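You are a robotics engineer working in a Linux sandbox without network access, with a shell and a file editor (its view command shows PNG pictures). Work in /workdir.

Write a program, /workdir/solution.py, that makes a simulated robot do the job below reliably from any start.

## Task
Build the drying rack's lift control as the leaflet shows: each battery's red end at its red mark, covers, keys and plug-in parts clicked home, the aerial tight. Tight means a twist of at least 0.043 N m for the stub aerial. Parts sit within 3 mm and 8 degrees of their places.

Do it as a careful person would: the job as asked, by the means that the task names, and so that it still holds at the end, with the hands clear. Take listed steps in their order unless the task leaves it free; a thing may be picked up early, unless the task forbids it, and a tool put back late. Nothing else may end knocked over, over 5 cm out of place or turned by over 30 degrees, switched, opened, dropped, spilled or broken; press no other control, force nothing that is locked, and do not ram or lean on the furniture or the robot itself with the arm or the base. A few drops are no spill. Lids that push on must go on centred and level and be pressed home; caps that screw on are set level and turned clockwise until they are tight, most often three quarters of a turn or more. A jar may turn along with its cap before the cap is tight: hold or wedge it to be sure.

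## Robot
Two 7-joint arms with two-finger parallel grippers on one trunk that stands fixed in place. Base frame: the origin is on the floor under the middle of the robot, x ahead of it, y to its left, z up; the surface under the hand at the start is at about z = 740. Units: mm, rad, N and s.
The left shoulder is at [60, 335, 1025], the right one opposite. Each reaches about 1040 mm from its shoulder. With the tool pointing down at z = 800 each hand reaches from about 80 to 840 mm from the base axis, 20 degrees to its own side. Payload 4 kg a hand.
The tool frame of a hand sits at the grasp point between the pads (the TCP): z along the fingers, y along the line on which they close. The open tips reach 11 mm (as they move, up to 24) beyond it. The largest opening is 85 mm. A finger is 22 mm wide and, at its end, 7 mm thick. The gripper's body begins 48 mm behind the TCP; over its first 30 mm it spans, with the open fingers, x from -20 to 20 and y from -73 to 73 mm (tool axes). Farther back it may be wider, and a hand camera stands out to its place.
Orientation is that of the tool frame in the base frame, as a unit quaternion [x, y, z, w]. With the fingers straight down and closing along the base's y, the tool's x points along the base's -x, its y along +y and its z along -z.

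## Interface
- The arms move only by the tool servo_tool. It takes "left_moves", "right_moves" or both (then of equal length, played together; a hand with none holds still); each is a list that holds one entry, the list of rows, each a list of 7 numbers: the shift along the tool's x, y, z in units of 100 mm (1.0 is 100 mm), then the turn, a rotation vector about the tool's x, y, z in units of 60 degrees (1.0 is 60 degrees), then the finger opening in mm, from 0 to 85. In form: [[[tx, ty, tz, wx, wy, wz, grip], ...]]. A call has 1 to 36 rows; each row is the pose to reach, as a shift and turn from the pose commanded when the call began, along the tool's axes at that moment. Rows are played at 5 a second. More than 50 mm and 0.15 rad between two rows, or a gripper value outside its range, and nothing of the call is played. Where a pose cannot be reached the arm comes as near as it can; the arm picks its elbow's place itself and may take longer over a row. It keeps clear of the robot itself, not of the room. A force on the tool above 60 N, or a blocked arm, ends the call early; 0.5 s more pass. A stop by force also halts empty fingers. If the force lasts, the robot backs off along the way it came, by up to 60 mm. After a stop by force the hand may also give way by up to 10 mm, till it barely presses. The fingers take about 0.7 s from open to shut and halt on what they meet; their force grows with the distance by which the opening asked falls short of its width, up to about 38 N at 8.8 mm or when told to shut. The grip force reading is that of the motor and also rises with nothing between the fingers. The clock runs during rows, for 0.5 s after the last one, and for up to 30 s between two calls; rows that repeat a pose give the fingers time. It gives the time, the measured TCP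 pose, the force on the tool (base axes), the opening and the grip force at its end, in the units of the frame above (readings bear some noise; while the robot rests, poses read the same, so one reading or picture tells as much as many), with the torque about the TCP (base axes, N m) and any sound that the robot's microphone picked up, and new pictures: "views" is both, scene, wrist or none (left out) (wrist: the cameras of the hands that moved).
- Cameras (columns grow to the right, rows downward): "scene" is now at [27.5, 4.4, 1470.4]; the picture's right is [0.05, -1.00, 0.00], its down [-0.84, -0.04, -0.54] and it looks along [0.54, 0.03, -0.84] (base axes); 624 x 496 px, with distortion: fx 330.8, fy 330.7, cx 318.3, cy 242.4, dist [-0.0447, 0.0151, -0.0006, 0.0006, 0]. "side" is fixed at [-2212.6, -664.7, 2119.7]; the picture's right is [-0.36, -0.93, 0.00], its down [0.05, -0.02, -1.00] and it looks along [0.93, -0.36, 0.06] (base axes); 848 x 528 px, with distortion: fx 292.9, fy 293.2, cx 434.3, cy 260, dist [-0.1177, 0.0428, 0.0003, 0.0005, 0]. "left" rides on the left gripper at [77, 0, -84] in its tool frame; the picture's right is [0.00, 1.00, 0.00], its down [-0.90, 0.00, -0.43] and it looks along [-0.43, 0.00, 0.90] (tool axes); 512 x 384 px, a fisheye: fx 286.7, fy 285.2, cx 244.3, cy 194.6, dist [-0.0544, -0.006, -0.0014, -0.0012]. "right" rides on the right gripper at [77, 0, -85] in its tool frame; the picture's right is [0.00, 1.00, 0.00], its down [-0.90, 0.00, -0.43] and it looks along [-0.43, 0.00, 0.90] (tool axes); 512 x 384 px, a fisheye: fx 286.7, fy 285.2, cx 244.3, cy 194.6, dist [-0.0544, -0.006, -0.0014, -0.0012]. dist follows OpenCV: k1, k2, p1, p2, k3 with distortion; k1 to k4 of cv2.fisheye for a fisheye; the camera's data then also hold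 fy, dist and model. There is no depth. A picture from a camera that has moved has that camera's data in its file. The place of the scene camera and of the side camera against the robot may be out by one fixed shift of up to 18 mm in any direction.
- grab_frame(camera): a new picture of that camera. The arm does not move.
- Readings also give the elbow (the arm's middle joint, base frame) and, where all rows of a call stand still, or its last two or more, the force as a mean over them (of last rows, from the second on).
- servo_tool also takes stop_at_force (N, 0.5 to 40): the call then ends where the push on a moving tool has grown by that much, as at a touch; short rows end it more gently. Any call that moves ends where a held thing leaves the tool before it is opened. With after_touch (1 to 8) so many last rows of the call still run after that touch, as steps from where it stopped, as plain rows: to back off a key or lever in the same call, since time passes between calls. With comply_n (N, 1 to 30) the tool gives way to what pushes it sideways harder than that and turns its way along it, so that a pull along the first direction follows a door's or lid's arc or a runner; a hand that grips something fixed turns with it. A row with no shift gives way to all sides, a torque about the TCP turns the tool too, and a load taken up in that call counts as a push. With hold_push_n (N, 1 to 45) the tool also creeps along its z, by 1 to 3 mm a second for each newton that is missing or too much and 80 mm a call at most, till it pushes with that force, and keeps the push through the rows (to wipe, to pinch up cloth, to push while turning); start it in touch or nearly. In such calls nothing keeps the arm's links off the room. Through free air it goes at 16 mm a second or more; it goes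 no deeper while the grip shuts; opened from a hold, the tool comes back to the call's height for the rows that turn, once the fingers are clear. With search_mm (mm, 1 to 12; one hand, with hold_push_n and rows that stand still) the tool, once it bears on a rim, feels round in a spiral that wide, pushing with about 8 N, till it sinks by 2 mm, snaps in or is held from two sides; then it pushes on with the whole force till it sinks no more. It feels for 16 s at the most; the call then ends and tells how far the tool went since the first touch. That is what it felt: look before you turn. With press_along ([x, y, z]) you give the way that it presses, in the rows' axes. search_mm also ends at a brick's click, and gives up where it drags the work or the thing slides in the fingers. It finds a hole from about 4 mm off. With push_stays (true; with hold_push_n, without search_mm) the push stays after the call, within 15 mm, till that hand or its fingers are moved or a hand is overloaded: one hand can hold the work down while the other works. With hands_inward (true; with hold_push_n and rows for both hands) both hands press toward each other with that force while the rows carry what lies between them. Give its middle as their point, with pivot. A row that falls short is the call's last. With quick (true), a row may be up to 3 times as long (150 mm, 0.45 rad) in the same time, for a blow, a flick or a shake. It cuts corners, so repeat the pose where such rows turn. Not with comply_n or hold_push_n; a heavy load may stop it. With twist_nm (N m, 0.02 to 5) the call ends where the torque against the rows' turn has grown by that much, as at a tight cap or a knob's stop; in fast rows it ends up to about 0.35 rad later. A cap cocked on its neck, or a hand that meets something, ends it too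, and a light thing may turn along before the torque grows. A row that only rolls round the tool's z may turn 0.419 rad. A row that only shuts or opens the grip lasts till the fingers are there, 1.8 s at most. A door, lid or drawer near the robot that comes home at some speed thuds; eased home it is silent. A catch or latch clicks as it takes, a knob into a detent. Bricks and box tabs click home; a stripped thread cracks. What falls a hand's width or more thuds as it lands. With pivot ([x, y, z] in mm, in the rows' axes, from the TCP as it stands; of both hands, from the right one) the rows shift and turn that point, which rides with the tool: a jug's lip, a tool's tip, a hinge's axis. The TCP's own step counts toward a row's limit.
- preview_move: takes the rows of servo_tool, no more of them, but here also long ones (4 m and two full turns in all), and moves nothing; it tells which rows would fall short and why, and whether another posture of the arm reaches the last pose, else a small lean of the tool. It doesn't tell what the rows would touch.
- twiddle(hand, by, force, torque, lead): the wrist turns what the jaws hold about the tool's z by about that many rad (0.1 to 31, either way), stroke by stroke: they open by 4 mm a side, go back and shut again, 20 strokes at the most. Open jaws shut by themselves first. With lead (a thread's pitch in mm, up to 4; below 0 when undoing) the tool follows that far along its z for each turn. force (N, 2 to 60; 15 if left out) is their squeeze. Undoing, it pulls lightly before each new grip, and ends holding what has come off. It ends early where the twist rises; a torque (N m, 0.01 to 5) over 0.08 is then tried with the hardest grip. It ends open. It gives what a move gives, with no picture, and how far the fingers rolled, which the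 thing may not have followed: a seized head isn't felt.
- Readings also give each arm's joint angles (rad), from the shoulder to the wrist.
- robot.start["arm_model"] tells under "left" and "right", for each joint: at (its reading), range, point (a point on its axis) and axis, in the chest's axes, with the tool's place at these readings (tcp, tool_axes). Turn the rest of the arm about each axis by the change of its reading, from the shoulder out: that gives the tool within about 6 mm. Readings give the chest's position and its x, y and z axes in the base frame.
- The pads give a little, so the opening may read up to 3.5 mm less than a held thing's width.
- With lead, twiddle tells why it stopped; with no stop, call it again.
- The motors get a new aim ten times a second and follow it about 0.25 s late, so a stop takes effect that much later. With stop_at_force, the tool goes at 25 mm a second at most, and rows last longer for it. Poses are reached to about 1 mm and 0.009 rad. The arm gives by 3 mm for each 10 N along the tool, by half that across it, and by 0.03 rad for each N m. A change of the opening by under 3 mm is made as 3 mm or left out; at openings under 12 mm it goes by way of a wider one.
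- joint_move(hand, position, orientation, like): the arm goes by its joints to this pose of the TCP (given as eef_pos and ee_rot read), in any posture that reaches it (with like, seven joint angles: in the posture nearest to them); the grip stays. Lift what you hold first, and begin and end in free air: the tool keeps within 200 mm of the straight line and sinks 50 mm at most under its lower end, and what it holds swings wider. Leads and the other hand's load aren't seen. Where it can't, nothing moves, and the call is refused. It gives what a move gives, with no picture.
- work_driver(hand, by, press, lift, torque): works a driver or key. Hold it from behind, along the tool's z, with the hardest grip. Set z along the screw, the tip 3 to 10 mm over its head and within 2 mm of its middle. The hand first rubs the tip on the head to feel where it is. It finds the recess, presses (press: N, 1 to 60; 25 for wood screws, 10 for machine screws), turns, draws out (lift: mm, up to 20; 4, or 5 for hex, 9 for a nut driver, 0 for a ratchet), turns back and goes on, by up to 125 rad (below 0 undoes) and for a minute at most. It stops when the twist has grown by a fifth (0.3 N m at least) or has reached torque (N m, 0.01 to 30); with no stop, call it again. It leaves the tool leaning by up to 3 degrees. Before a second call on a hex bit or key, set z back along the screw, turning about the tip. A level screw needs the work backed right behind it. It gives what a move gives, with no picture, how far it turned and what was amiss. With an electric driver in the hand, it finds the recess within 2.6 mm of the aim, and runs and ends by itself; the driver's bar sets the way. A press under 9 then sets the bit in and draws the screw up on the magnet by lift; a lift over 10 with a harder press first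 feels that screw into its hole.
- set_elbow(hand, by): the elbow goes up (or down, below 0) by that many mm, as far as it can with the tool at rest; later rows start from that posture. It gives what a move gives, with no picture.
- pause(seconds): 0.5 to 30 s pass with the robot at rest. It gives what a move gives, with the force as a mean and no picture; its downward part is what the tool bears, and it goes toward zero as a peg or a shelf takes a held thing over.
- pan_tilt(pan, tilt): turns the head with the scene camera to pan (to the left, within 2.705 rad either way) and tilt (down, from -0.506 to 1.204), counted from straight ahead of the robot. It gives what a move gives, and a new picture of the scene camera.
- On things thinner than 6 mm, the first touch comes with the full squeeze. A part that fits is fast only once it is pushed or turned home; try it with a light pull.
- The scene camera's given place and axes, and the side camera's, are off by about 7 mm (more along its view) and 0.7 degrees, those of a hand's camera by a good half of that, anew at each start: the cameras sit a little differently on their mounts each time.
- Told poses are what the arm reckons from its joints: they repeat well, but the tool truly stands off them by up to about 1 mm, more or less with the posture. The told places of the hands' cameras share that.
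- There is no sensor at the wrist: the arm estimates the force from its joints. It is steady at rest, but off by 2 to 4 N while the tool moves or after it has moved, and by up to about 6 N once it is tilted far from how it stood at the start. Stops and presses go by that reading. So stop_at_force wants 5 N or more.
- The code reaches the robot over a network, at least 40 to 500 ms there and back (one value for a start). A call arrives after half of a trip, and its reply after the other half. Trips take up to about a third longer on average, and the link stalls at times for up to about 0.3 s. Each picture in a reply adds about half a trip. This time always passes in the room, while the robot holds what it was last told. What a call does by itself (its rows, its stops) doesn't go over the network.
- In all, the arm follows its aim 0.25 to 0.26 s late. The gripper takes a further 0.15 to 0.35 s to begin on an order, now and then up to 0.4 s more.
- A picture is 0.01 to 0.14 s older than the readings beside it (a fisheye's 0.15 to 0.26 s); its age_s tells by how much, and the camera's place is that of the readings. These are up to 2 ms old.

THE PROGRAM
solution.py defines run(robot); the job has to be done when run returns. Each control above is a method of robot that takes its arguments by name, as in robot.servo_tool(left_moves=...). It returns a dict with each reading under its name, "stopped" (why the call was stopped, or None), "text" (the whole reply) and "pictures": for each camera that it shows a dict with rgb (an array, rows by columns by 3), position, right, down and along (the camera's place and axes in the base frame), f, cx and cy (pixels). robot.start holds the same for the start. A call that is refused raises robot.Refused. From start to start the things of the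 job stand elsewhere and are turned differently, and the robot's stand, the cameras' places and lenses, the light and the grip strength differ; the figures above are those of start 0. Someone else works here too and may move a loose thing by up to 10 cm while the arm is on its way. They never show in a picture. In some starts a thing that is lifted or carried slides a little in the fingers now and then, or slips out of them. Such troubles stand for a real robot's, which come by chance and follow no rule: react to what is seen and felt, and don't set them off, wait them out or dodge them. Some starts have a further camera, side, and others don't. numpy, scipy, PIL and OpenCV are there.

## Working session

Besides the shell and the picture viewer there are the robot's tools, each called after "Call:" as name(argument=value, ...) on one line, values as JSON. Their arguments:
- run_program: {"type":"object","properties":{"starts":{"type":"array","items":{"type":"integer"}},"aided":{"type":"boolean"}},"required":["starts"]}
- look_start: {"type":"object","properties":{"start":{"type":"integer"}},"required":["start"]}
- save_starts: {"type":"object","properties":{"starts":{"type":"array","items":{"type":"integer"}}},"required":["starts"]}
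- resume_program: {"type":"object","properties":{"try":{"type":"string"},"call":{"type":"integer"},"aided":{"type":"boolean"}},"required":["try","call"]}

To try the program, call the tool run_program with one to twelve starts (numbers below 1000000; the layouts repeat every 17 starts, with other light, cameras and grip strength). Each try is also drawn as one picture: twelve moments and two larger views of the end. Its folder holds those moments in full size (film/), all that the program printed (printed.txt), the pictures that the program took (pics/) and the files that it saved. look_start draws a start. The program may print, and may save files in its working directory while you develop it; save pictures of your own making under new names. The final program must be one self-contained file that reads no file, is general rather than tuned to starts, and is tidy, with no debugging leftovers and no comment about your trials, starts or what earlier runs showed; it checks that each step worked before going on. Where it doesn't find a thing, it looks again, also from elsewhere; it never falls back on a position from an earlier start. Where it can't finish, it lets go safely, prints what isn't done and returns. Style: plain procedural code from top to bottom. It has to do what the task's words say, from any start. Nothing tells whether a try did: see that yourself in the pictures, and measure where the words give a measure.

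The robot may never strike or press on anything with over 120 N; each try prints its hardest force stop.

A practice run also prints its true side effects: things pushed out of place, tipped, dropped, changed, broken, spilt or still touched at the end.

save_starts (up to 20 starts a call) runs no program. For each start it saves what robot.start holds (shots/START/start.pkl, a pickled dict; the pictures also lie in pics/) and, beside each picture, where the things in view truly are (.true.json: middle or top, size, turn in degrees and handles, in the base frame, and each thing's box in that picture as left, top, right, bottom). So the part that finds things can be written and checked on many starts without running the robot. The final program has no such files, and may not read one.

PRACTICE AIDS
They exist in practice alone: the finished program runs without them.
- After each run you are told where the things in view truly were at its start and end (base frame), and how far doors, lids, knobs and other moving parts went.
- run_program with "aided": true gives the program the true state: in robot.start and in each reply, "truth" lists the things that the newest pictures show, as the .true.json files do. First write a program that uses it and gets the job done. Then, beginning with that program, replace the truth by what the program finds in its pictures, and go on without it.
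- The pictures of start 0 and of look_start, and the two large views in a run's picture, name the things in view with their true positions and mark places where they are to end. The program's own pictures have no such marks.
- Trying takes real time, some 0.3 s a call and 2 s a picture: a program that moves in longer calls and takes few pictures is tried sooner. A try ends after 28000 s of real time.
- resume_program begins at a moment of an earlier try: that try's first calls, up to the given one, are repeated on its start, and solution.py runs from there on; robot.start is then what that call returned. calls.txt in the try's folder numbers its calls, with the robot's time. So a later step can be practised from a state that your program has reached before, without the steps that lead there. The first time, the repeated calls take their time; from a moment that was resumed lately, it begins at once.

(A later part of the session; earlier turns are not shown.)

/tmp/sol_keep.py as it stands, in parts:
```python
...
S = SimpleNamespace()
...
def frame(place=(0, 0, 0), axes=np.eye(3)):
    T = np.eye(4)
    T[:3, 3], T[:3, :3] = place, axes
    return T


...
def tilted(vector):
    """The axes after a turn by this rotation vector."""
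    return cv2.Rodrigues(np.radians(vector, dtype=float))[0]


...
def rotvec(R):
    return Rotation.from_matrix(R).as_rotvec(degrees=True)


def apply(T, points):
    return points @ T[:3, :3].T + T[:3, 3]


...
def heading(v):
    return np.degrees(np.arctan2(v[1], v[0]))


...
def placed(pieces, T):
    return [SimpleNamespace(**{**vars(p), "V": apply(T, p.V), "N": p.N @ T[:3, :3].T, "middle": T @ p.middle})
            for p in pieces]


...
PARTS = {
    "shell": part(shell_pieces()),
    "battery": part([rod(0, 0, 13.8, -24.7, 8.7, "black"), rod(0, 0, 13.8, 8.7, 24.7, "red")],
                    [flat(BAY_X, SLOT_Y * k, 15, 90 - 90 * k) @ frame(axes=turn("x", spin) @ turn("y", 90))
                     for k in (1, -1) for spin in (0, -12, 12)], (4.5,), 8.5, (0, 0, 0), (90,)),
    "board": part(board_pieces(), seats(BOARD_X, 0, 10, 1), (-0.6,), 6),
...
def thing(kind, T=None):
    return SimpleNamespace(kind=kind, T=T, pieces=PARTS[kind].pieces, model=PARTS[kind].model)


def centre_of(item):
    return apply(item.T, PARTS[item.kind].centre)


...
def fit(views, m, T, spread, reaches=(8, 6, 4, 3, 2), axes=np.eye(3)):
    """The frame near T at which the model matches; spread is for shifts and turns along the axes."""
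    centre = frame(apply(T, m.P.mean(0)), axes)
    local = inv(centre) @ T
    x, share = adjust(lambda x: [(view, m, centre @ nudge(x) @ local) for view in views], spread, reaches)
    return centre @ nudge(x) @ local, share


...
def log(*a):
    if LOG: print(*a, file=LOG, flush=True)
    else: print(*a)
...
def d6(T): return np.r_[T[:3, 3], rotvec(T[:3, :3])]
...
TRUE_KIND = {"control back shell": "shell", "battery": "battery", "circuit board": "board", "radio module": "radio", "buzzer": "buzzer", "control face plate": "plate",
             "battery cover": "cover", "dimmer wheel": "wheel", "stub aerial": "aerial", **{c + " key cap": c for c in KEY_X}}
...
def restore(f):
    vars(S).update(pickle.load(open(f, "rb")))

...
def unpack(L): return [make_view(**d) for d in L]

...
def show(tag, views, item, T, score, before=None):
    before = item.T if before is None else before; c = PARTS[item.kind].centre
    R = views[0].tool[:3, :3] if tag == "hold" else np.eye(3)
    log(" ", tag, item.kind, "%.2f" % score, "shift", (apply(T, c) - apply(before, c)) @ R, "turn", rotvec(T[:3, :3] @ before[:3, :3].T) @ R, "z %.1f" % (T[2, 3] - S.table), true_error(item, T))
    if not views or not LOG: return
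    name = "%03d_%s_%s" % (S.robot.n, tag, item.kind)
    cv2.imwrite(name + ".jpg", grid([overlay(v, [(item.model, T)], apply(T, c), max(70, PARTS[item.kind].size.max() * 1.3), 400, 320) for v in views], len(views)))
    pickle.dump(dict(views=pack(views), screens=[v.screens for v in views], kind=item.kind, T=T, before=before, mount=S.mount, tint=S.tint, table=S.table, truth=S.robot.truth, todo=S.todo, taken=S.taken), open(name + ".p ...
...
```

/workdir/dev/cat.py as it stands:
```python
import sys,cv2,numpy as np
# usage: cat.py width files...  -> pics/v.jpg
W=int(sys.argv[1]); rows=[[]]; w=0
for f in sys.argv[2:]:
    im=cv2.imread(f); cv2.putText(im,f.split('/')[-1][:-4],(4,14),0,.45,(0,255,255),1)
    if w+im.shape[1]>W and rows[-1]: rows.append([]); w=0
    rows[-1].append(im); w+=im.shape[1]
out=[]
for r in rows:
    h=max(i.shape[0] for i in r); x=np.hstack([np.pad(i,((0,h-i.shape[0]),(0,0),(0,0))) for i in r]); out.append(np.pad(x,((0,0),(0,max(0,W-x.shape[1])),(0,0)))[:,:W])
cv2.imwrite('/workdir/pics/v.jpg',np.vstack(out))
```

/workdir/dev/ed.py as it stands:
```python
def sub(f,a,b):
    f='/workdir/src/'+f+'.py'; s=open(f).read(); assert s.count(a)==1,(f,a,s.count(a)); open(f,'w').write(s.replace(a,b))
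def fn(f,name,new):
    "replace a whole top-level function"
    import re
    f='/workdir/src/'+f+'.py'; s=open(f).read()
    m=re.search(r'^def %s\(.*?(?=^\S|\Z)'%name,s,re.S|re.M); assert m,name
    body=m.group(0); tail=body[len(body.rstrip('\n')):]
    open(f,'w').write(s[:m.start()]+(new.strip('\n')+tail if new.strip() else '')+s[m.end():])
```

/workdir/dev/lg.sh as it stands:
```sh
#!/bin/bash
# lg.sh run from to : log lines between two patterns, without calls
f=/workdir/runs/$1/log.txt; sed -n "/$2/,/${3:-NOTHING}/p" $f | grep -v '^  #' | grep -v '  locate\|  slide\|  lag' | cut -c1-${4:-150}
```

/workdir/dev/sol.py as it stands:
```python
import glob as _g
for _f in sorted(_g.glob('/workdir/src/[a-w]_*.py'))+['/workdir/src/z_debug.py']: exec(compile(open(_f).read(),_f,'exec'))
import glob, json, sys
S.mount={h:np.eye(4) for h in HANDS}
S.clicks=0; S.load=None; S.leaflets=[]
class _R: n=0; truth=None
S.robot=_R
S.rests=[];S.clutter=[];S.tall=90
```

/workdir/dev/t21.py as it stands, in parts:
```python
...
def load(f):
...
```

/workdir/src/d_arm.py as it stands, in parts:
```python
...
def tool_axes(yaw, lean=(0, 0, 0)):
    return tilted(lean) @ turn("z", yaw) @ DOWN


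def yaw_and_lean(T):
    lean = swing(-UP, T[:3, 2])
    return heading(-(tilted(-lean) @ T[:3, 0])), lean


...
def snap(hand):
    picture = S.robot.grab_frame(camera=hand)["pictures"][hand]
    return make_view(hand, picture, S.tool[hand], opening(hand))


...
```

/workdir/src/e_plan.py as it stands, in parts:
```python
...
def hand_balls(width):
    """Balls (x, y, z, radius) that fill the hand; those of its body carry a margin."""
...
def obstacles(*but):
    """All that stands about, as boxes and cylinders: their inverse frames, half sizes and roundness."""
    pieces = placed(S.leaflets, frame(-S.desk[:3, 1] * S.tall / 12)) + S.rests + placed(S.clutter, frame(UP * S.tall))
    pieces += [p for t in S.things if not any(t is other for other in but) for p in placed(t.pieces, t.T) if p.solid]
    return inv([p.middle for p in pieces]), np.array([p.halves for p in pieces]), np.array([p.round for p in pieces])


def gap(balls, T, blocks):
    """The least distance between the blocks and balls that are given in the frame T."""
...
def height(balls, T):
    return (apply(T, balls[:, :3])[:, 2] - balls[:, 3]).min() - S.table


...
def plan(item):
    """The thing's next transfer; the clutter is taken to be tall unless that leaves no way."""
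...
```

```bash
cd /workdir; dev/lg.sh 032_start9 "STEP cover" NOTHING 170 | grep -v travel | head -50; sed -n '/STEP plate/,/TROUBLE/p' runs/032_start9/log.txt | grep '^  #' | grep -A30 "stop_at_force': 8" | cut -c1-110,175-300 | head -24
```

```text
STEP cover 147
  inspect cover 0.94 shift [-0.21 -0.19  0.  ] turn [-0.    0.    0.05] z 0.0 ERR [ 0.3  0.5 -0.6] tilt 0
cover left True 28.1 [791.43  71.47 763.76] lean 20 call 151
  relocate cover 0.76 shift [-0.09  0.28 -0.  ] turn [ 0.    0.   -0.27] z 0.0 ERR [ 0.2  0.8 -0.6] tilt 0
  hold cover 0.77 shift [ 0.17 -0.17 -0.  ] turn [ 0.02 -0.36 -0.15] z 0.1 ERR [ 0.   0.3 -0.5] tilt 0
  hold cover 0.47 shift [ 1.49 -0.3   0.01] turn [-0.14  0.82  0.01] z 53.8 ERR [0.4 1.4 2.2] tilt 0
  hold cover 0.60 shift [ 0.02 -0.47 -0.  ] turn [-0.07  0.51 -0.12] z 37.9 ERR [-0.   1.8  2.4] tilt 1
  relocate shell 0.47 shift [-1.31 -1.    0.1 ] turn [-0.02 -0.02 -0.99] z 0.0 ERR [-0.6  0.4  0.2] tilt 0
  engage cover [0. 0.] [ 0.34 -0.13  4.53] 0
  press cover [ 0.74 -0.53  2.93] 1
STEP plate 168
  inspect plate 0.67 shift [-0.26  0.04  0.11] turn [-0.    0.   -0.19] z 0.1 ERR [ 0.3  0.5 -0.5] tilt 0
plate left True 8.3 [516.63 105.4  765.97] lean 10 call 172
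  relocate plate 0.69 shift [-0.1  -0.21  0.03] turn [-0.   -0.   -0.09] z 0.1 ERR [ 0.2  0.3 -0.5] tilt 0
  hold plate 0.88 shift [-0.29 -0.02 -0.01] turn [-0.19  0.03  0.02] z 0.2 ERR [-0.  -0.2 -0.4] tilt 0
  hold plate 0.74 shift [ 1.15 -0.53 -0.02] turn [ 0.55 -1.82 -0.42] z 57.8 ERR [ 0.8 -0.3  1.3] tilt 3
  hold plate 0.68 shift [-0.36  0.02 -0.  ] turn [ 0.32 -0.02 -0.04] z 43.0 ERR [ 1.  -0.3  1.4] tilt 1
  relocate shell 0.42 shift [-0.07 -1.32  0.05] turn [-0.   -0.01  0.38] z 0.1 ERR [-0.7  0.   0.2] tilt 0
  engage plate [0. 0.] [-0.31 -0.17  4.02] 0
  press plate [ 1.29 -0.77  3.62] 0
  follow shell 0.42 shift [-0.17 -0.25  0.  ] turn [-0.   -0.   -0.31] z 0.1 ERR [-0.9 -0.2  0.2] tilt 0
  thumb plate 25 [  1.88  -0.04 -16.36] 0
  inspect plate 0.12 shift [-0.68 -5.42  0.51] turn [-1.86  1.48 -1.12] z 10.6 ERR [ 5.  4. -1.] tilt 0
plate left True 6.6 [656.44 132.58 775.44] lean 2 call 198
  relocate plate 0.49 shift [-4.48 -3.87  0.03] turn [0.   0.   0.16] z 10.7 ERR [ 0.5  0.2 -0.9] tilt 0
TROUBLE the plate is not where it was
TROUBLE the shell is not to be seen
TROUBLE the shell is not to be seen
TROUBLE the shell is not to be seen
TROUBLE the shell is not to be seen
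TROUBLE the shell is not to be seen
TROUBLE the shell is not to be seen
TROUBLE the shell is not to be seen
calls 387 clock 1156.9 cpu 98
  #186 servo l 15 {'stop_at_force': 8} [658.4, 135.5, 781.3] F [-3.6, -0.3, 2.6] g 58.1 el [432, 244, 1202] q d): the force on the tool changed by as much as was asked; the commanded pose now lies on the row's line, as far along as t
  #187 servo l 16 {'stop_at_force': 20} [660.0, 134.9, 780.9] F [-2.5, 1.6, 4.1] g 58.1 el [433, 243, 1199] q d): the force on the tool changed by as much as was asked; the commanded pose now lies on the row's line, as far along as t
  #188 servo l 4  [659.2, 135.1, 779.5] F [-0.9, -0.7, 0.9] g 63.1 el [434, 243, 1197] q [ 0.2  1.2 -0.3  0.8 
  #189 servo l 6  [659.3, 135.6, 819.7] F [-2.5, -0.9, 1.1] g 63.1 el [426, 244, 1214] q [ 0.2  1.1 -0.3  0.8 
  #190 grab_frame {'camera': 'left'}
  #191 servo l 7  [634.8, 122.8, 801.1] F [-1.9, 0.4, 3.1] g 45.1 el [418, 240, 1226] q [ 0.3  1.1 -0.3  0.9  
  #192 servo l 18 {'stop_at_force': 25} [639.4, 125.4, 772.1] F [0.7, 4.6, 9.5] g 48.4 el [424, 239, 1215] q [
  #193 servo l 1  [636.8, 123.0, 773.9] F [0.0, 3.6, 5.9] g 48.0 el [423, 238, 1216] q [ 0.3  1.1 -0.3  0.9  0
  #194 servo l 5  [635.2, 122.4, 823.7] F [0.1, 1.4, 0.3] g 45.1 el [412, 241, 1238] q [ 0.3  1.  -0.3  0.9  0
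  #195 servo l 32  [660.4, 121.1, 850.2] F [-2.1, 3.3, 4.9] g 85.1 el [346, 209, 1308] q [ 0.4  0.8  0.3  1.3 
  #196 grab_frame {'camera': 'left'}
  #197 servo l 34  [653.5, 153.3, 850.4] F [-0.8, -0.6, 0.9] g 85.1 el [423, 243, 1219] q [ 0.2  1.1 -0.3  0.7
  #198 grab_frame {'camera': 'left'}
  #199 servo l 11  [656.6, 131.9, 818.8] F [-2.2, 2.0, 2.5] g 70.0 el [410, 279, 1252] q [ 0.2  1.  -0.3  1.  
  #200 grab_frame {'camera': 'left'}
```

```bash
cd /workdir; ls runs/032_start9/ | grep -i "jpg" | tail -8; python3 dev/cat.py 1200 runs/032_start9/19*_follow*.jpg runs/032_start9/19*_inspect_plate.jpg runs/032_start9/200_*.jpg runs/032_start9/184*hold*.jpg 2>&1 | tail -1; sed -n '/STEP plate/,/TROUBLE/p' runs/032_start9/log.txt | grep '^  #18[67]\|^  #19[123]' | cut -c1-420
```

```text
174_relocate_plate.jpg
178_hold_plate.jpg
181_hold_plate.jpg
183_hold_plate.jpg
183_relocate_shell.jpg
190_follow_shell.jpg
198_inspect_plate.jpg
200_relocate_plate.jpg
AttributeError: 'NoneType' object has no attribute 'shape'
  #186 servo l 15 {'stop_at_force': 8} [658.4, 135.5, 781.3] F [-3.6, -0.3, 2.6] g 58.1 el [432, 244, 1202] q [ 0.2  1.1 -0.3  0.8  0.3  1.3  0.3] stopped in row 10 (left hand): the force on the tool changed by as much as was asked; the commanded pose now lies on the row's line, as far along as t
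  #187 servo l 16 {'stop_at_force': 20} [660.0, 134.9, 780.9] F [-2.5, 1.6, 4.1] g 58.1 el [433, 243, 1199] q [ 0.2  1.1 -0.3  0.8  0.3  1.3  0.3] stopped in row 10 (left hand): the force on the tool changed by as much as was asked; the commanded pose now lies on the row's line, as far along as t
  #191 servo l 7  [634.8, 122.8, 801.1] F [-1.9, 0.4, 3.1] g 45.1 el [418, 240, 1226] q [ 0.3  1.1 -0.3  0.9  0.3  1.3  0.3]
  #192 servo l 18 {'stop_at_force': 25} [639.4, 125.4, 772.1] F [0.7, 4.6, 9.5] g 48.4 el [424, 239, 1215] q [ 0.3  1.1 -0.3  0.9  0.3  1.2  0.3]
  #193 servo l 1  [636.8, 123.0, 773.9] F [0.0, 3.6, 5.9] g 48.0 el [423, 238, 1216] q [ 0.3  1.1 -0.3  0.9  0.3  1.3  0.3]
```

View /workdir/pics/v.jpg

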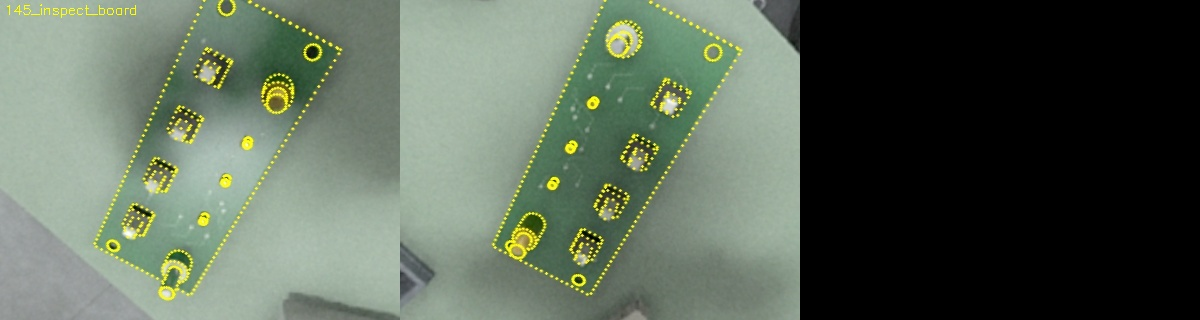

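```bash
cd /workdir; python3 dev/cat.py 1200 runs/032_start9/190_follow*.jpg runs/032_start9/198_inspect_plate.jpg runs/032_start9/200_*.jpg runs/032_start9/183*.jpg 2>&1 | tail -1; sed -n '/STEP plate/,/TROUBLE/p' runs/032_start9/log.txt | grep '^  #18[45]\|^  #19[2]' | cut -c1-420; grep -n "^19[0-3]" runs/032_start9/calls.txt | cut -c1-300
```

```text
  #184 servo l 6  [660.0, 133.5, 792.0] F [-2.2, -0.1, 2.7] g 58.1 el [431, 244, 1204] q [ 0.2  1.1 -0.3  0.8  0.3  1.4  0.3]
  #185 servo l 1  [658.6, 135.1, 791.8] F [0.6, -1.4, -0.1] g 58.1 el [430, 245, 1207] q [ 0.2  1.1 -0.3  0.8  0.3  1.3  0.3]
  #192 servo l 18 {'stop_at_force': 25} [639.4, 125.4, 772.1] F [0.7, 4.6, 9.5] g 48.4 el [424, 239, 1215] q [ 0.3  1.1 -0.3  0.9  0.3  1.2  0.3]
190:190 527.2 s grab_frame
191:191 530.2 s servo_tool
192:192 535.2 s servo_tool
193:193 536.3 s servo_tool
```

View /workdir/pics/v.jpg

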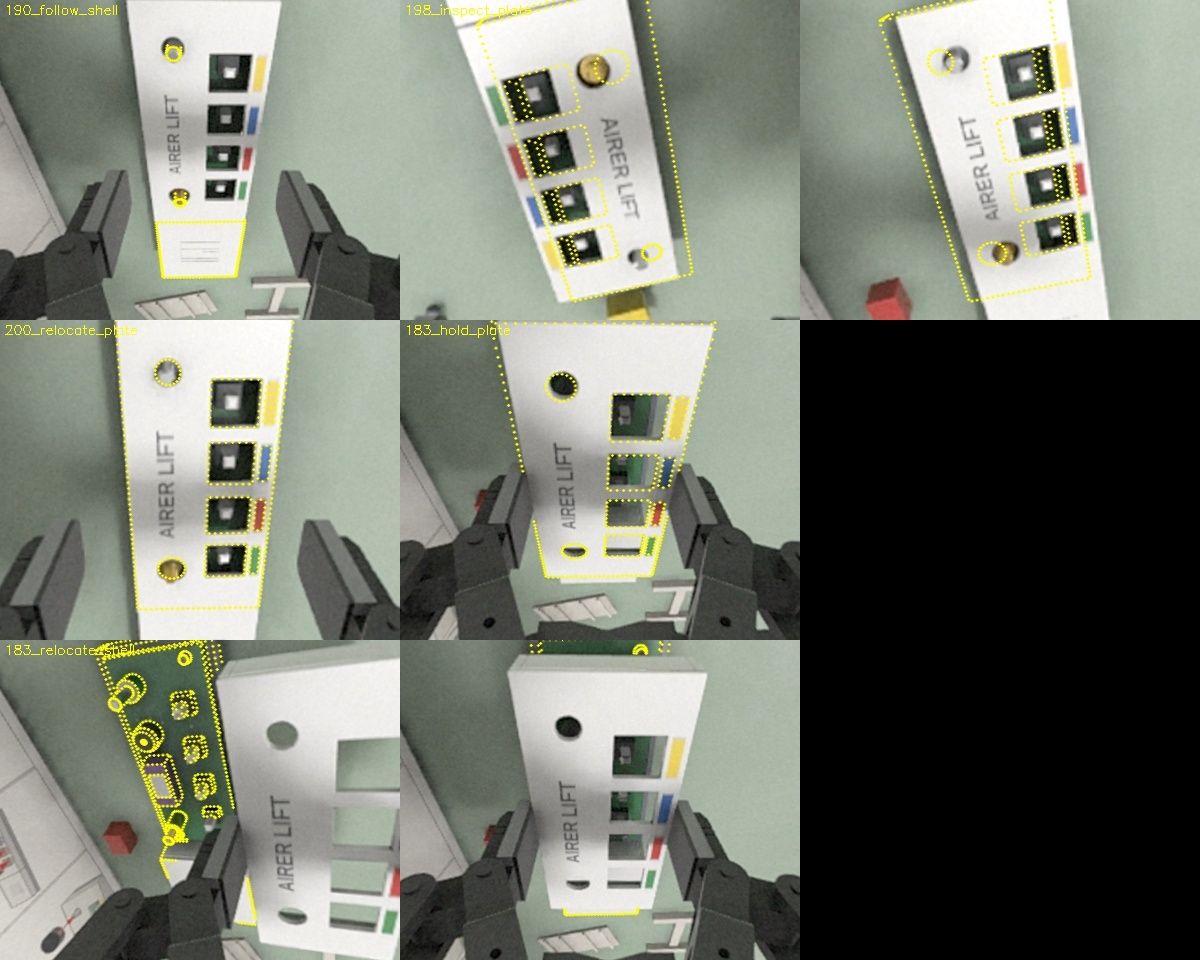

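```bash
cd /workdir; for r in 028_start0 029_start1 029_start3 031_start2 032_start6 032_start4 032_start5 032_start9; do echo == $r; grep "  thumb\|  press" runs/$r/log.txt | sed 's/  */ /g; s/\[ /[/' | awk '{printf "%s %s %s %s|", $1, $2, $(NF-1), $NF} END {print ""}' | sed 's/press/P/g; s/thumb/T/g; s/\]//g'; done; dev/lg.sh 032_start6 "STEP board" "STEP buzzer" | grep -v travel; dev/lg.sh 032_start6 "STEP cover" "STEP plate" | grep -v travel
```

```text
== 028_start0
P battery -0.09 0|T battery  0|P battery 0.08 0|T battery  0|P board 0.64 0|T board 0.32 0|P buzzer  1|P radio 1.39 0|T radio 2.11 0|T radio 0.71 1|P cover  0|T cover 1.34 1|P plate 0.24 1|P wheel -1.33 0|T wheel 1.68 0|T wheel 0.98 1|P green -0.03 1|P yellow 0.02 1|P red -0.13 1|P blue  1|
== 029_start1
P battery 0.09 0|T battery  0|P battery 0.13 0|T battery -0.61 0|P board -0.13 0|T board -0.77 0|P buzzer -0.29 1|P radio 1.18 0|T radio 0.16 1|P cover 0.24 1|P plate 1.47 0|T plate 2.01 0|T plate 0.91 1|P wheel 0.48 1|P green 0.63 1|P yellow 0.17 1|P red 0.17 1|P blue 0.14 1|
== 029_start3
P battery -0.83 0|T battery -0.51 0|P battery 0.01 0|T battery -0.35 0|P board 0.76 0|T board 0.05 0|P buzzer -0.25 1|P radio 1.45 0|T radio 2.06 0|T radio 0.66 1|P cover  1|P plate -0.43 1|P wheel 1.62 0|T wheel 2.09 0|T wheel 1.09 1|P green -0.22 1|P yellow 0.22 1|P red -0.21 1|P blue 0.13 1|
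== 031_start2
P battery 0.77 0|T battery 1.28 0|P battery -0.09 0|T battery  0|P board -0.19 0|T board 0.62 0|P buzzer 1.98 1|P radio 1.34 0|T radio 0.79 1|P cover 0.37 1|P plate 0.01 1|P wheel 0.81 0|T wheel 1.38 1|P green -0.26 1|P yellow -0.51 1|P red -0.49 1|P blue -0.59 1|
== 032_start6
P battery 0.52 0|T battery 1.46 0|P battery 5.98 0|T battery 1.44 0|P board  0|T board 1.55 0|T board 1.65 0|T board 1.35 0|P buzzer 0.33 1|P radio 1.43 0|T radio 2.03 0|T radio 0.93 1|P cover  1|P plate 0.99 0|T plate 1.82 1|P wheel  1|P green 0.41 1|P yellow 0.36 1|P red 0.59 1|P blue -0.13 1|
== 032_start4
P battery -0.24 0|T battery 0.95 0|P battery 1.34 0|T battery 0.33 0|P board 1.17 0|T board 0.29 0|P buzzer 0.46 1|P radio 1.44 0|T radio 1.49 0|T radio 0.19 1|P cover 1.95 0|T cover 1.81 1|P plate 1.25 0|T plate 1.96 0|T plate 1.16 1|P wheel 1.42 0|T wheel 2.07 1|P green -0.19 1|
== 032_start5
P battery 0.07 0|T battery -0.36 0|
== 032_start9
P battery 2.35 0|T battery -0.03 0|P battery 6.38 0|T battery 0.76 0|P board 1.12 0|T board 0.25 0|P buzzer 0.35 1|P radio 0.73 1|P cover 2.93 1|P plate 3.62 0|T plate -16.36 0|
STEP board 120
  inspect board 0.45 shift [-0.27  0.43 -0.67] turn [-0.6  -0.47 -0.15] z 4.3 ERR [ 1.1 -0.7 -2.7] tilt 5
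board left True 25.7 [401.26 130.72 763.35] lean 5 call 130
  relocate board 0.43 shift [ 0.59 -0.2   0.03] turn [-0.    0.   -0.01] z 4.4 ERR [ 1.6 -0.9 -2.7] tilt 5
TROUBLE the fingers met something at the board
  inspect board 0.40 shift [-0.44  0.41 -1.08] turn [-0.63 -0.6  -0.03] z 4.3 ERR [ 0.4  0.2 -2.7] tilt 5
board left True 27.2 [399.92 127.31 764.14] lean 14 call 189
  relocate board 0.42 shift [ 0.02 -0.49  0.03] turn [-0.    0.    0.09] z 4.3 ERR [ 0.4 -0.2 -2.7] tilt 5
TROUBLE the fingers met something at the board
  inspect board 0.43 shift [-0.07  0.43 -1.08] turn [-0.82 -0.69 -0.13] z 4.2 ERR [ 0.5 -0.7 -2.8] tilt 5
board left True 27.9 [408.82 144.5  765.14] lean 7 call 252
  relocate board 0.40 shift [-0.02 -0.8   0.04] turn [-0.    0.    0.11] z 4.2 ERR [ 0.5 -1.5 -2.8] tilt 5
  hold board 0.59 shift [-0.03  0.32 -0.01] turn [-0.01 -0.27  0.59] z 4.3 ERR [ 0.8 -0.7 -2.8] tilt 5
  hold board 0.68 shift [ 0.37 -0.55  0.  ] turn [0.14 0.16 0.07] z 52.8 ERR [ 0.7  0.1 -3.2] tilt 0
  hold board 0.67 shift [-0.41  0.33 -0.03] turn [-0.18 -0.2  -0.07] z 37.9 ERR [ 0.   0.1 -3.1] tilt 0
  relocate shell 0.40 shift [-0.72  0.77 -0.05] turn [-0.01  0.   -0.06] z -0.0 ERR [ 0.5  0.3 -0.8] tilt 0
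  engage board [0. 0.] [ 0.05  0.01 -0.8 ] 0
  press board [ 0.35 -0.49 -0.7 ] 0
  follow shell 0.43 shift [ 1.45 -1.1  -0.07] turn [-0.  -0.  -0.1] z -0.1 ERR [ 1.  -0.8 -0.9] tilt 0
  thumb board 25 [ 0.38 -0.13  1.55] 0
  thumb board 38 [0.58 0.07 1.65] 0
  thumb board 40 [ 2.28 -0.83  1.35] 0
STEP buzzer 281
STEP cover 345
  inspect cover 0.91 shift [-1.76  1.12 -0.04] turn [ 0.    0.   -0.11] z -0.0 ERR [-1.   0.2 -1.6] tilt 0
cover right True 8.3 [705.01 -50.8  763.79] lean 0 call 353
  relocate cover 0.74 shift [-0.43 -0.85 -0.02] turn [-0.   -0.   -0.03] z -0.1 ERR [-1.4 -0.6 -1.6] tilt 0
  hold cover 0.82 shift [-0.17  0.1   0.01] turn [-0.12  0.28  0.16] z -0.1 ERR [-1.2 -0.3 -1.7] tilt 0
  hold cover 0.90 shift [-0.58 -0.42  0.  ] turn [ 0.06 -0.33 -0.04] z 53.4 ERR [-0.6 -0.4 -1.2] tilt 0
  hold cover 0.42 shift [ 7.65 -0.   -0.  ] turn [-0.01 -1.36 -0.  ] z 38.3 ERR [-6.4  5.7  4.7] tilt 0
TROUBLE the cover slid in the fingers
  inspect cover 0.86 shift [-1.98  1.21 -0.63] turn [-0.02  0.47  0.22] z 4.6 ERR [-0.4  0.3 -2.1] tilt 7
cover left True 12.4 [700.37 -39.51 770.65] lean 13 call 419
  relocate cover 0.84 shift [ 1.82 -0.94  0.01] turn [ 0.    0.   -0.22] z 4.6 ERR [ 1.4 -0.7 -2. ] tilt 7
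  hold cover 0.85 shift [-0.33 -0.14 -0.  ] turn [-0.05 -0.99 -0.08] z 4.5 ERR [ 1.1 -0.4 -2.1] tilt 7
  hold cover 0.76 shift [ 0.15  0.28 -0.  ] turn [0.07 0.83 0.12] z 53.7 ERR [ 1.9 -0.4 -1.9] tilt 1
  hold cover 0.74 shift [-0.18  0.06  0.  ] turn [ 0.09 -0.64  0.11] z 38.9 ERR [ 1.2 -0.1 -1.7] tilt 0
  relocate shell 0.53 shift [ 0.27  0.76 -0.04] turn [-0.    0.    0.05] z 0.1 ERR [ 1.7  0.3 -0.7] tilt 0
  engage cover [0. 0.] [ 0.37 -0.2   1.1 ] 0
  press cover [-0.03  0.1  -0.5 ] 1
STEP plate 442
```

```bash
cd /workdir; grep "^table" runs/032_start*/log.txt runs/02[89]*/log.txt runs/031*/log.txt | awk '{printf "%s %.1f; ", $2, $3}'; echo; sed -n '/STEP board/,/STEP buzzer/p' runs/032_start6/log.txt | grep "stop_at_force': 12" | cut -c1-120; ls runs/032_start6/*board*.jpg runs/032_start6/*cover*.jpg | xargs -n1 basename | tr '\n' ' '; cd runs/032_start6; python3 ../../dev/cat.py 1200 130_inspect_board.jpg $(ls 13*_relocate_board.jpg) $(ls 36*_hold_cover.jpg | tail -1) 419_inspect_cover.jpg; ls -la /workdir/pics/v.jpg
```

```text
right 739.7; left 739.6; right 738.7; left 739.7; right 739.5; right 739.6; right 739.5; right 739.5; right 739.7; right 739.5; right 739.6; right 739.3; 
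  #136 servo l 6 {'stop_at_force': 12} [405.6, 128.9, 768.7] F [-0.4, 0.5, 3.0] g 55.1 el [235, 114, 1340] q [ 0.9  0.7 
  #196 servo l 6 {'stop_at_force': 12} [403.4, 125.8, 769.3] F [2.2, 0.1, 10.1] g 56.2 el [246, 129, 1345] q [ 0.8  0.7 
  #259 servo l 6 {'stop_at_force': 12} [410.3, 142.4, 767.3] F [-1.6, 0.1, 4.9] g 61.6 el [285, 181, 1347] q [ 0.6  0.7 
130_inspect_board.jpg 134_relocate_board.jpg 189_inspect_board.jpg 194_relocate_board.jpg 252_inspect_board.jpg 257_relocate_board.jpg 262_hold_board.jpg 267_hold_board.jpg 269_hold_board.jpg 353_inspect_cover.jpg 355_relocate_cover.jpg 359_hold_cover.jpg 362_hold_cover.jpg 364_hold_cover.jpg 419_inspect_cover.jpg 425_relocate_cover.jpg 429_hold_cover.jpg 434_hold_cover.jpg 437_hold_cover.jpg -rw-r--r-- 1 agent agent 191116 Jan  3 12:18 /workdir/pics/v.jpg
```

View /workdir/pics/v.jpg

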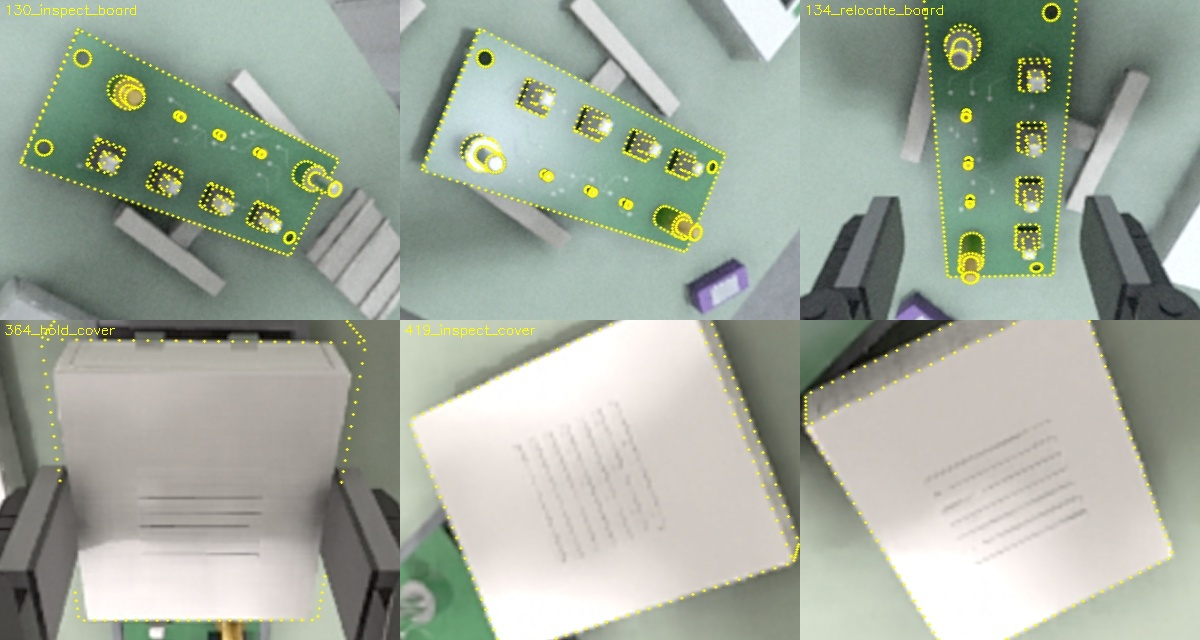

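```bash
cd /workdir/dev; export OMP_NUM_THREADS=1 OPENBLAS_NUM_THREADS=1; cat > t34.py <<'EOF'
from sol import *
import os
for run in sorted(sum((glob.glob('../runs/'+a) for a in sys.argv[1:]),[])):
    prev=None
    files=sorted(glob.glob(run+'/*_hold_*.pkl')+glob.glob(run+'/*_relocate_*.pkl'))
    n=0
    for f in files:
        if 'relocate' in f:
            if 'shell' not in f: prev=None
            continue
        d=pickle.load(open(f,'rb')); p=PARTS[d['kind']]; c=apply(d['T'],(p.low+p.high)/2)
        L=[t for t in d['truth'] or [] if TRUE_KIND.get(t['name'])==d['kind']]
        if not L: continue
        t=min(L,key=lambda t:norm(c-t['centre'])); tool=d['views'][0]['tool']
        true=apply(inv(tool),np.array(t['centre'],float)); mine=apply(inv(tool),c); n+=1
        if prev is not None and norm(true-prev[0])>1.6:
            print(os.path.basename(run),os.path.basename(f)[:-4],'true',true-prev[0],'world',tool[:3,:3]@(true-prev[0]),'mine',mine-prev[1],'tilt',t['tilt'],'lean %.0f'%norm(yaw_and_lean(tool)[1]))
        prev=true,mine
    print(os.path.basename(run),n,'holds')
EOF
python3 t34.py '02[5-9]*' '03[012]*'
```

```text
025_start27 0 holds
025_start28 0 holds
025_start30 0 holds
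025_start31 0 holds
025_start32 0 holds
025_start33 0 holds
026_start0 9 holds
027_start0 14 holds
028_start0 23 holds
028_start1 20 holds
028_start2 27 holds
028_start3 24 holds
029_start1 081_hold_battery true [ 0.49  1.91 -0.09] world [-0.96 -1.66  0.47] mine [ 0.72  0.17 -0.  ] tilt 13 lean 12
029_start1 625_hold_yellow true [0.67 2.   1.02] world [ 1.87 -1.   -1.01] mine [ 0.52 -0.14  0.  ] tilt 0 lean 0
029_start1 664_hold_red true [ 0.82 -1.34  0.3 ] world [-1.54 -0.32 -0.31] mine [-0.65  0.1  -0.  ] tilt 0 lean 0
029_start1 39 holds
029_start2 31 holds
029_start3 096_hold_battery true [-0.7   1.83  0.35] world [ 1.82 -0.71 -0.38] mine [ 0.29  0.3  -0.  ] tilt 2 lean 1
029_start3 120_hold_battery true [-1.37  0.79 -0.54] world [ 0.81 -1.43  0.3 ] mine [-0.29  0.15 -0.  ] tilt 90 lean 10
029_start3 212_hold_buzzer true [-0.71 -1.46  0.2 ] world [ 0.87  1.36 -0.19] mine [-0.58 -0.08 -0.  ] tilt 0 lean 0
029_start3 36 holds
030_start2 0 holds
030_start4 0 holds
030_start5 0 holds
030_start6 0 holds
030_start7 0 holds
031_start2 29 holds
032_start4 28 holds
032_start5 5 holds
032_start6 307_hold_buzzer true [-2.33 -0.21 -0.3 ] world [-2.19  0.81  0.3 ] mine [-0.22  0.2   0.  ] tilt 0 lean 0
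032_start6 362_hold_cover true [-0.93  1.49  0.5 ] world [ 1.72  0.36 -0.51] mine [-0.58 -0.42  0.  ] tilt 0 lean 0
032_start6 364_hold_cover true [-0.77 -0.04  5.9 ] world [ 0.5 -0.6 -5.9] mine [ 7.65 -0.   -0.  ] tilt 0 lean 0
032_start6 846_hold_blue true [ 1.06 -1.76  0.12] world [ 2.02  0.39 -0.1 ] mine [0.74 0.31 0.  ] tilt 0 lean 1
032_start6 32 holds
032_start7 0 holds
032_start8 0 holds
032_start9 160_hold_cover true [-0.86  0.17  1.96] world [ 0.04 -0.2  -2.14] mine [ 1.49 -0.3   0.01] tilt 0 lean 21
032_start9 181_hold_plate true [ 0.53 -0.26  1.79] world [ 0.34  0.02 -1.86] mine [ 1.15 -0.53 -0.02] tilt 3 lean 10
032_start9 17 holds
```

```bash
cd /workdir; for f in $(grep -l "slipped out" runs/*/log.txt); do echo == $f; grep -B7 "TROUBLE.*slipped" $f | grep -v "  slide" | sed 's/ el \[.*\] q \[[^]]*\]//' | cut -c1-220; done; grep -h "side effects" runs/0{28,29,31,32}*/printed.txt 2>/dev/null | head
```

```text
== runs/028_start0/log.txt
  #106 grab_frame {'camera': 'left'}
  relocate battery 0.40 shift [ 0.29 -0.69 -0.  ] turn [-0.    0.   -4.19] z 8.5 ERR [-0.9  0.2  0.9] tilt 50
  #107 servo l 2  [473.1, 145.9, 789.3] F [-0.4, 1.1, -1.0] g 62.4
  #108 servo l 6 {'stop_at_force': 12} [472.7, 146.6, 767.3] F [1.2, 0.2, -0.1] g 62.4
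  #109 servo l 6  [473.1, 146.0, 770.2] F [0.7, 0.5, 3.4] g 48.7
  #110 servo l 4  [472.5, 146.4, 785.2] F [0.3, 2.2, -0.9] g 37.2 stopped in row 3 (left hand): the held thing left the tool; the commanded pose is now the measured one
  #111 servo l 17  [550.1, 113.3, 807.2] F [0.4, 1.2, -0.4] g 0.0
TROUBLE the battery slipped out
== runs/029_start3/log.txt
  #45 servo l 6  [570.6, 246.9, 774.6] F [0.6, -0.3, 1.4] g 13.5
  #46 grab_frame {'camera': 'left'}
  hold battery 0.49 shift [-0.48  0.1  -0.  ] turn [ 0.    0.55 -0.05] z 10.9 ERR [-0.4 -0.1 -0.5] tilt 16
  #47 servo l 4  [570.9, 246.1, 805.0] F [0.3, -0.2, -0.1] g 13.5
  #48 set_e l  {'hand': 'left', 'by': 100} [570.7, 246.6, 804.6] F [-1.1, 0.3, 0.7] g 13.5 left hand out of reach, approached as far as the arm can: row 1
  #49 servo l 13  [527.6, 84.2, 809.7] F [-0.9, 0.4, -0.1] g 0.0 stopped in row 11 (left hand): the held thing left the tool; the commanded pose is now the measured one
TROUBLE the battery slipped out
--
  #688 grab_frame {'camera': 'left'}
  relocate blue 0.69 shift [1.01 0.1  0.  ] turn [ 0.   -0.   -3.89] z 7.9 ERR [ 0.4  0.1 -0.5] tilt 90
  #689 servo l 2  [432.8, 30.4, 789.3] F [-1.0, 1.0, 1.3] g 28.1
  #690 servo l 6 {'stop_at_force': 12} [433.1, 30.8, 767.4] F [-0.6, 1.5, 1.5] g 28.1
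  #691 servo l 6  [432.0, 29.9, 767.7] F [0.7, 1.3, 3.6] g 15.9
  #692 servo l 4  [431.9, 30.8, 796.9] F [-1.2, 0.3, 0.5] g 15.9
  #693 servo l 29  [426.5, -19.6, 797.3] F [1.5, -1.0, 0.2] g 0.0 stopped in row 17 (left hand): the held thing left the tool; the commanded pose is now the measured one
TROUBLE the blue slipped out
```

```bash
cd /workdir/dev; export OMP_NUM_THREADS=1 OPENBLAS_NUM_THREADS=1; cat > t35.py <<'EOF'
from sol import *
import sol
def top(ax_centre, scale=4, W=600, H=480, extra=()):
    im=np.full((H,W,3),255,np.uint8)
    def px(P): return np.int32(np.c_[W/2-(P[:,1]-ax_centre[1])*scale, H/2-(P[:,0]-ax_centre[0])*scale])
    for L,c in ((S.rests,(0,160,255)),(S.clutter,(0,0,255))):
        for p in L: cv2.fillConvexPoly(im,cv2.convexHull(px(p.V)),c)
    for t in S.things:
        for p in placed(t.pieces,t.T): cv2.polylines(im,[cv2.convexHull(px(p.V))],True,(0,100,0),1)
    for balls,T in extra:
        P=apply(T,balls[:,:3]); k=P[:,2]-balls[:,3]<S.table+12
        for (x,y),r in zip(px(P[k]),balls[k,3]): cv2.circle(im,(int(x),int(y)),int(r*scale),(255,0,0),1)
    return im
if __name__=='__main__':
    restore('../runs/032_start6/state02.pkl')
    b=[t for t in S.things if t.kind=='board'][0]
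    d=pickle.load(open('../runs/032_start6/134_relocate_board.pkl','rb')); b.T=d['before']
    way=plan(b); print(way.final,way.cost,way.wide,S.tall,gap(hand_balls(way.wide),way.grasp,obstacles(b)), d6(b.T), height(hand_balls(way.width),way.grasp))
    cv2.imwrite('../pics/v.jpg',top(centre_of(b),extra=[(hand_balls(way.wide),way.grasp)]))
EOF
python3 t35.py; python3 - <<'EOF'
import pickle
d=pickle.load(open('../runs/032_start6/survey.pkl','rb'))
seen=set()
for L in d['truths']:
    for t in L:
        if 'rest' in t['name'] or 'board' in t['name']:
            if t['name'] not in seen: print({k:v for k,v in t.items() if k!='box'}); seen.add(t['name'])
EOF
```

```text
True 28.17228439932249 55.0 90 -1.3152080882555572 [400.73 132.26 743.     4.68  -1.07  63.07] 1.7102040061178059
{'name': 'circuit board', 'centre': [400.0, 132.0, 758.0], 'size': [122.0, 49.0, 26.0], 'yaw': 63.0, 'tilt': 5, 'foot_top_z': [740.0, 776.0]}
{'name': 'battery rest', 'centre': [470.0, 234.0, 743.0], 'size': [44.0, 80.0, 7.0], 'yaw': -46.0, 'tilt': 0, 'foot_top_z': [740.0, 747.0]}
{'name': 'board rest', 'centre': [414.0, 145.0, 744.0], 'size': [78.0, 60.0, 8.0], 'yaw': -45.0, 'tilt': 0, 'foot_top_z': [740.0, 748.0]}
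```

View /workdir/pics/v.jpg

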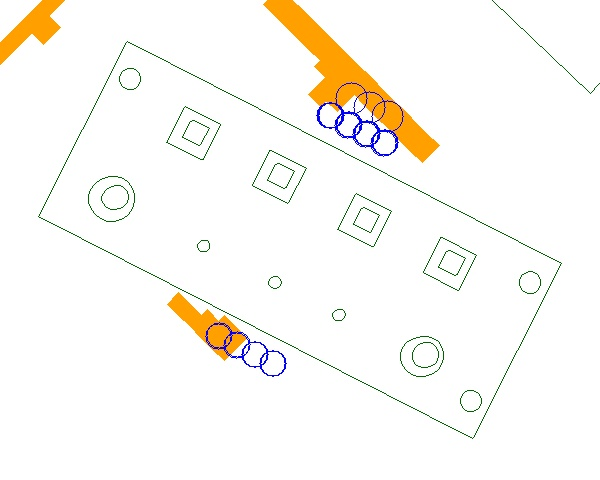

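```bash
cd /workdir/dev; export OMP_NUM_THREADS=1 OPENBLAS_NUM_THREADS=1; python3 - <<'EOF'
from ed import *
fn('h_job','view_load','''
def view_load(hand, carried):
    """Sees how the load sits between the pads: off to one side when just taken, lower when it has slid.

    Returns the view, and by how much the load has turned.
    """
    view, item, found = snap(hand), S.load, []
    before, centre = view.tool @ S.held, PARTS[item.kind].centre
    axes = tool_axes(heading(view.tool[:3, 1]) - 90)
    line, spread, far = (axes[:, 2], [.3, .3, 1.5], 9) if carried else (axes[:, 0], [1, .3, .03], -6)
    for shift, spin in ((0, 0), (-3, 0), (3, 0), (6, 0), (far, 0), (0, -8), (0, 8)):
        start = frame(apply(before, centre) + shift * line, tilted(spin * axes[:, 1]) @ before[:3, :3]) @ frame(-centre)
        found.append(fit([view], item.model, start, spread + [.5, 1, .5], (6, 4, 3, 2), axes))
    best = max(found, key=lambda fitted: fitted[1])
    T, share = best if best[1] > 1.3 * found[0][1] else found[0]
    log("  slide", [round(float(s), 2) for _, s in found])  #D
    show("hold", [view], item, T, share, before)  #D
    S.held = inv(view.tool) @ T
    view.screens += placed(item.pieces, T)
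    return view, share, norm(rotvec(T[:3, :3] @ before[:3, :3].T))
''')
EOF
cat > t36.py <<'EOF'
from sol import *
import sol, os
sol.log=lambda *a:None; sol.show=lambda *a:None
rows=[]
for run in sorted(sum((glob.glob('../runs/'+a) for a in sys.argv[1:]),[])):
    first=None
    for f in sorted(glob.glob(run+'/*_hold_*.pkl')+glob.glob(run+'/*_relocate_*.pkl')):
        if 'relocate' in f:
            if 'shell' not in f: first=None
            continue
        d=pickle.load(open(f,'rb')); S.mount=d['mount']; S.tint=d['tint']; S.table=d['table']
        v=unpack(d['views'])[0]; sol.snap=lambda h:v; S.load=thing(d['kind']); p=PARTS[d['kind']]
        if first is None: S.held=inv(v.tool)@d['before']
        h0=S.held
        _,share,spin=view_load(v.hand,first is not None)
        if first is None: first=share; continue
        ch=apply(S.held,p.centre)-apply(h0,p.centre); old=apply(inv(v.tool)@d['T'],p.centre)-apply(S.held,p.centre)
        rows.append((d['kind'],share/first,*ch,spin,share))
        if share/first<0.6 or norm(ch)>1.2 or spin>2.5: print(os.path.basename(run),os.path.basename(f)[:-4],'share %.2f/%.2f'%(share,first),ch,'spin %.1f'%spin,'old-new',old)
for k in PARTS:
    A=np.array([r[1:] for r in rows if r[0]==k])
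    if len(A): print(k,len(A),'mean',A.mean(0),'sd',A.std(0),'min share %.2f'%A[:,-1].min())
EOF
python3 t36.py '028*' '029*' '03[12]*'
```

```text
028_start1 573_hold_wheel share 0.31/0.59 [-0.04  0.05 -0.31] spin 0.1 old-new [-1.97 -0.01  3.15]
029_start1 057_hold_battery share 0.72/0.68 [0.11 0.08 1.25] spin 0.5 old-new [ 0.9  -0.01 -1.24]
029_start1 217_hold_plate share 0.81/0.70 [ 1.07  0.08 -0.27] spin 5.6 old-new [-0.64 -0.29  1.26]
029_start3 298_hold_plate share 0.85/0.74 [ 0.75 -0.03  0.16] spin 5.7 old-new [-0.29 -0.09  0.55]
029_start3 344_hold_plate share 0.85/0.70 [ 0.78  0.04 -1.06] spin 0.6 old-new [-0.65 -0.24  1.03]
032_start6 364_hold_cover share 0.75/0.82 [0.02 0.06 6.15] spin 0.6 old-new [ 7.6  -0.06 -6.14]
032_start6 846_hold_blue share 0.82/0.55 [-0.04  0.26  1.37] spin 0.7 old-new [ 0.78  0.05 -1.37]
032_start9 160_hold_cover share 0.66/0.77 [-0.52  0.08  2.03] spin 1.5 old-new [ 2.04 -0.38 -2.07]
032_start9 181_hold_plate share 0.86/0.88 [ 0.29 -0.13  1.59] spin 2.9 old-new [ 0.87 -0.4  -1.65]
battery 19 mean [1.12 0.02 0.1  0.13 0.49 0.71] sd [0.16 0.12 0.21 0.43 0.29 0.07] min share 0.60
board 18 mean [ 1.09  0.18 -0.02 -0.17  0.21  0.66] sd [0.06 0.32 0.26 0.31 0.09 0.04] min share 0.59
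radio 8 mean [ 0.99  0.07  0.   -0.26  0.28  0.75] sd [0.09 0.12 0.15 0.3  0.21 0.11] min share 0.48
buzzer 7 mean [ 1.11 -0.03  0.05  0.19  0.11  0.46] sd [0.17 0.06 0.12 0.52 0.06 0.05] min share 0.37
cover 20 mean [ 1.02  0.05 -0.04  0.25  0.35  0.81] sd [0.1  0.31 0.2  1.46 0.35 0.07] min share 0.66
plate 24 mean [ 1.14  0.33  0.02 -0.25  0.9   0.85] sd [0.09 0.37 0.22 0.6  1.54 0.03] min share 0.80
aerial 6 mean [ 1.15 -0.08  0.06 -0.12  0.48  0.45] sd [0.16 0.19 0.19 0.19 0.44 0.02] min share 0.41
wheel 21 mean [ 1.11 -0.04  0.03  0.06  0.43  0.5 ] sd [0.33 0.08 0.2  0.42 0.52 0.1 ] min share 0.27
green 6 mean [ 1.05 -0.02 -0.03  0.32  0.15  0.57] sd [0.12 0.02 0.13 0.24 0.13 0.08] min share 0.46
red 4 mean [ 1.32 -0.07  0.02  0.03  0.51  0.67] sd [0.19 0.05 0.07 0.46 0.33 0.11] min share 0.57
blue 4 mean [ 1.23 -0.05  0.03  0.43  0.57  0.73] sd [0.27 0.03 0.16 0.63 0.19 0.1 ] min share 0.58
yellow 7 mean [ 1.61 -0.1  -0.05  0.21  0.49  0.82] sd [0.4  0.06 0.13 0.46 0.24 0.06] min share 0.70
```

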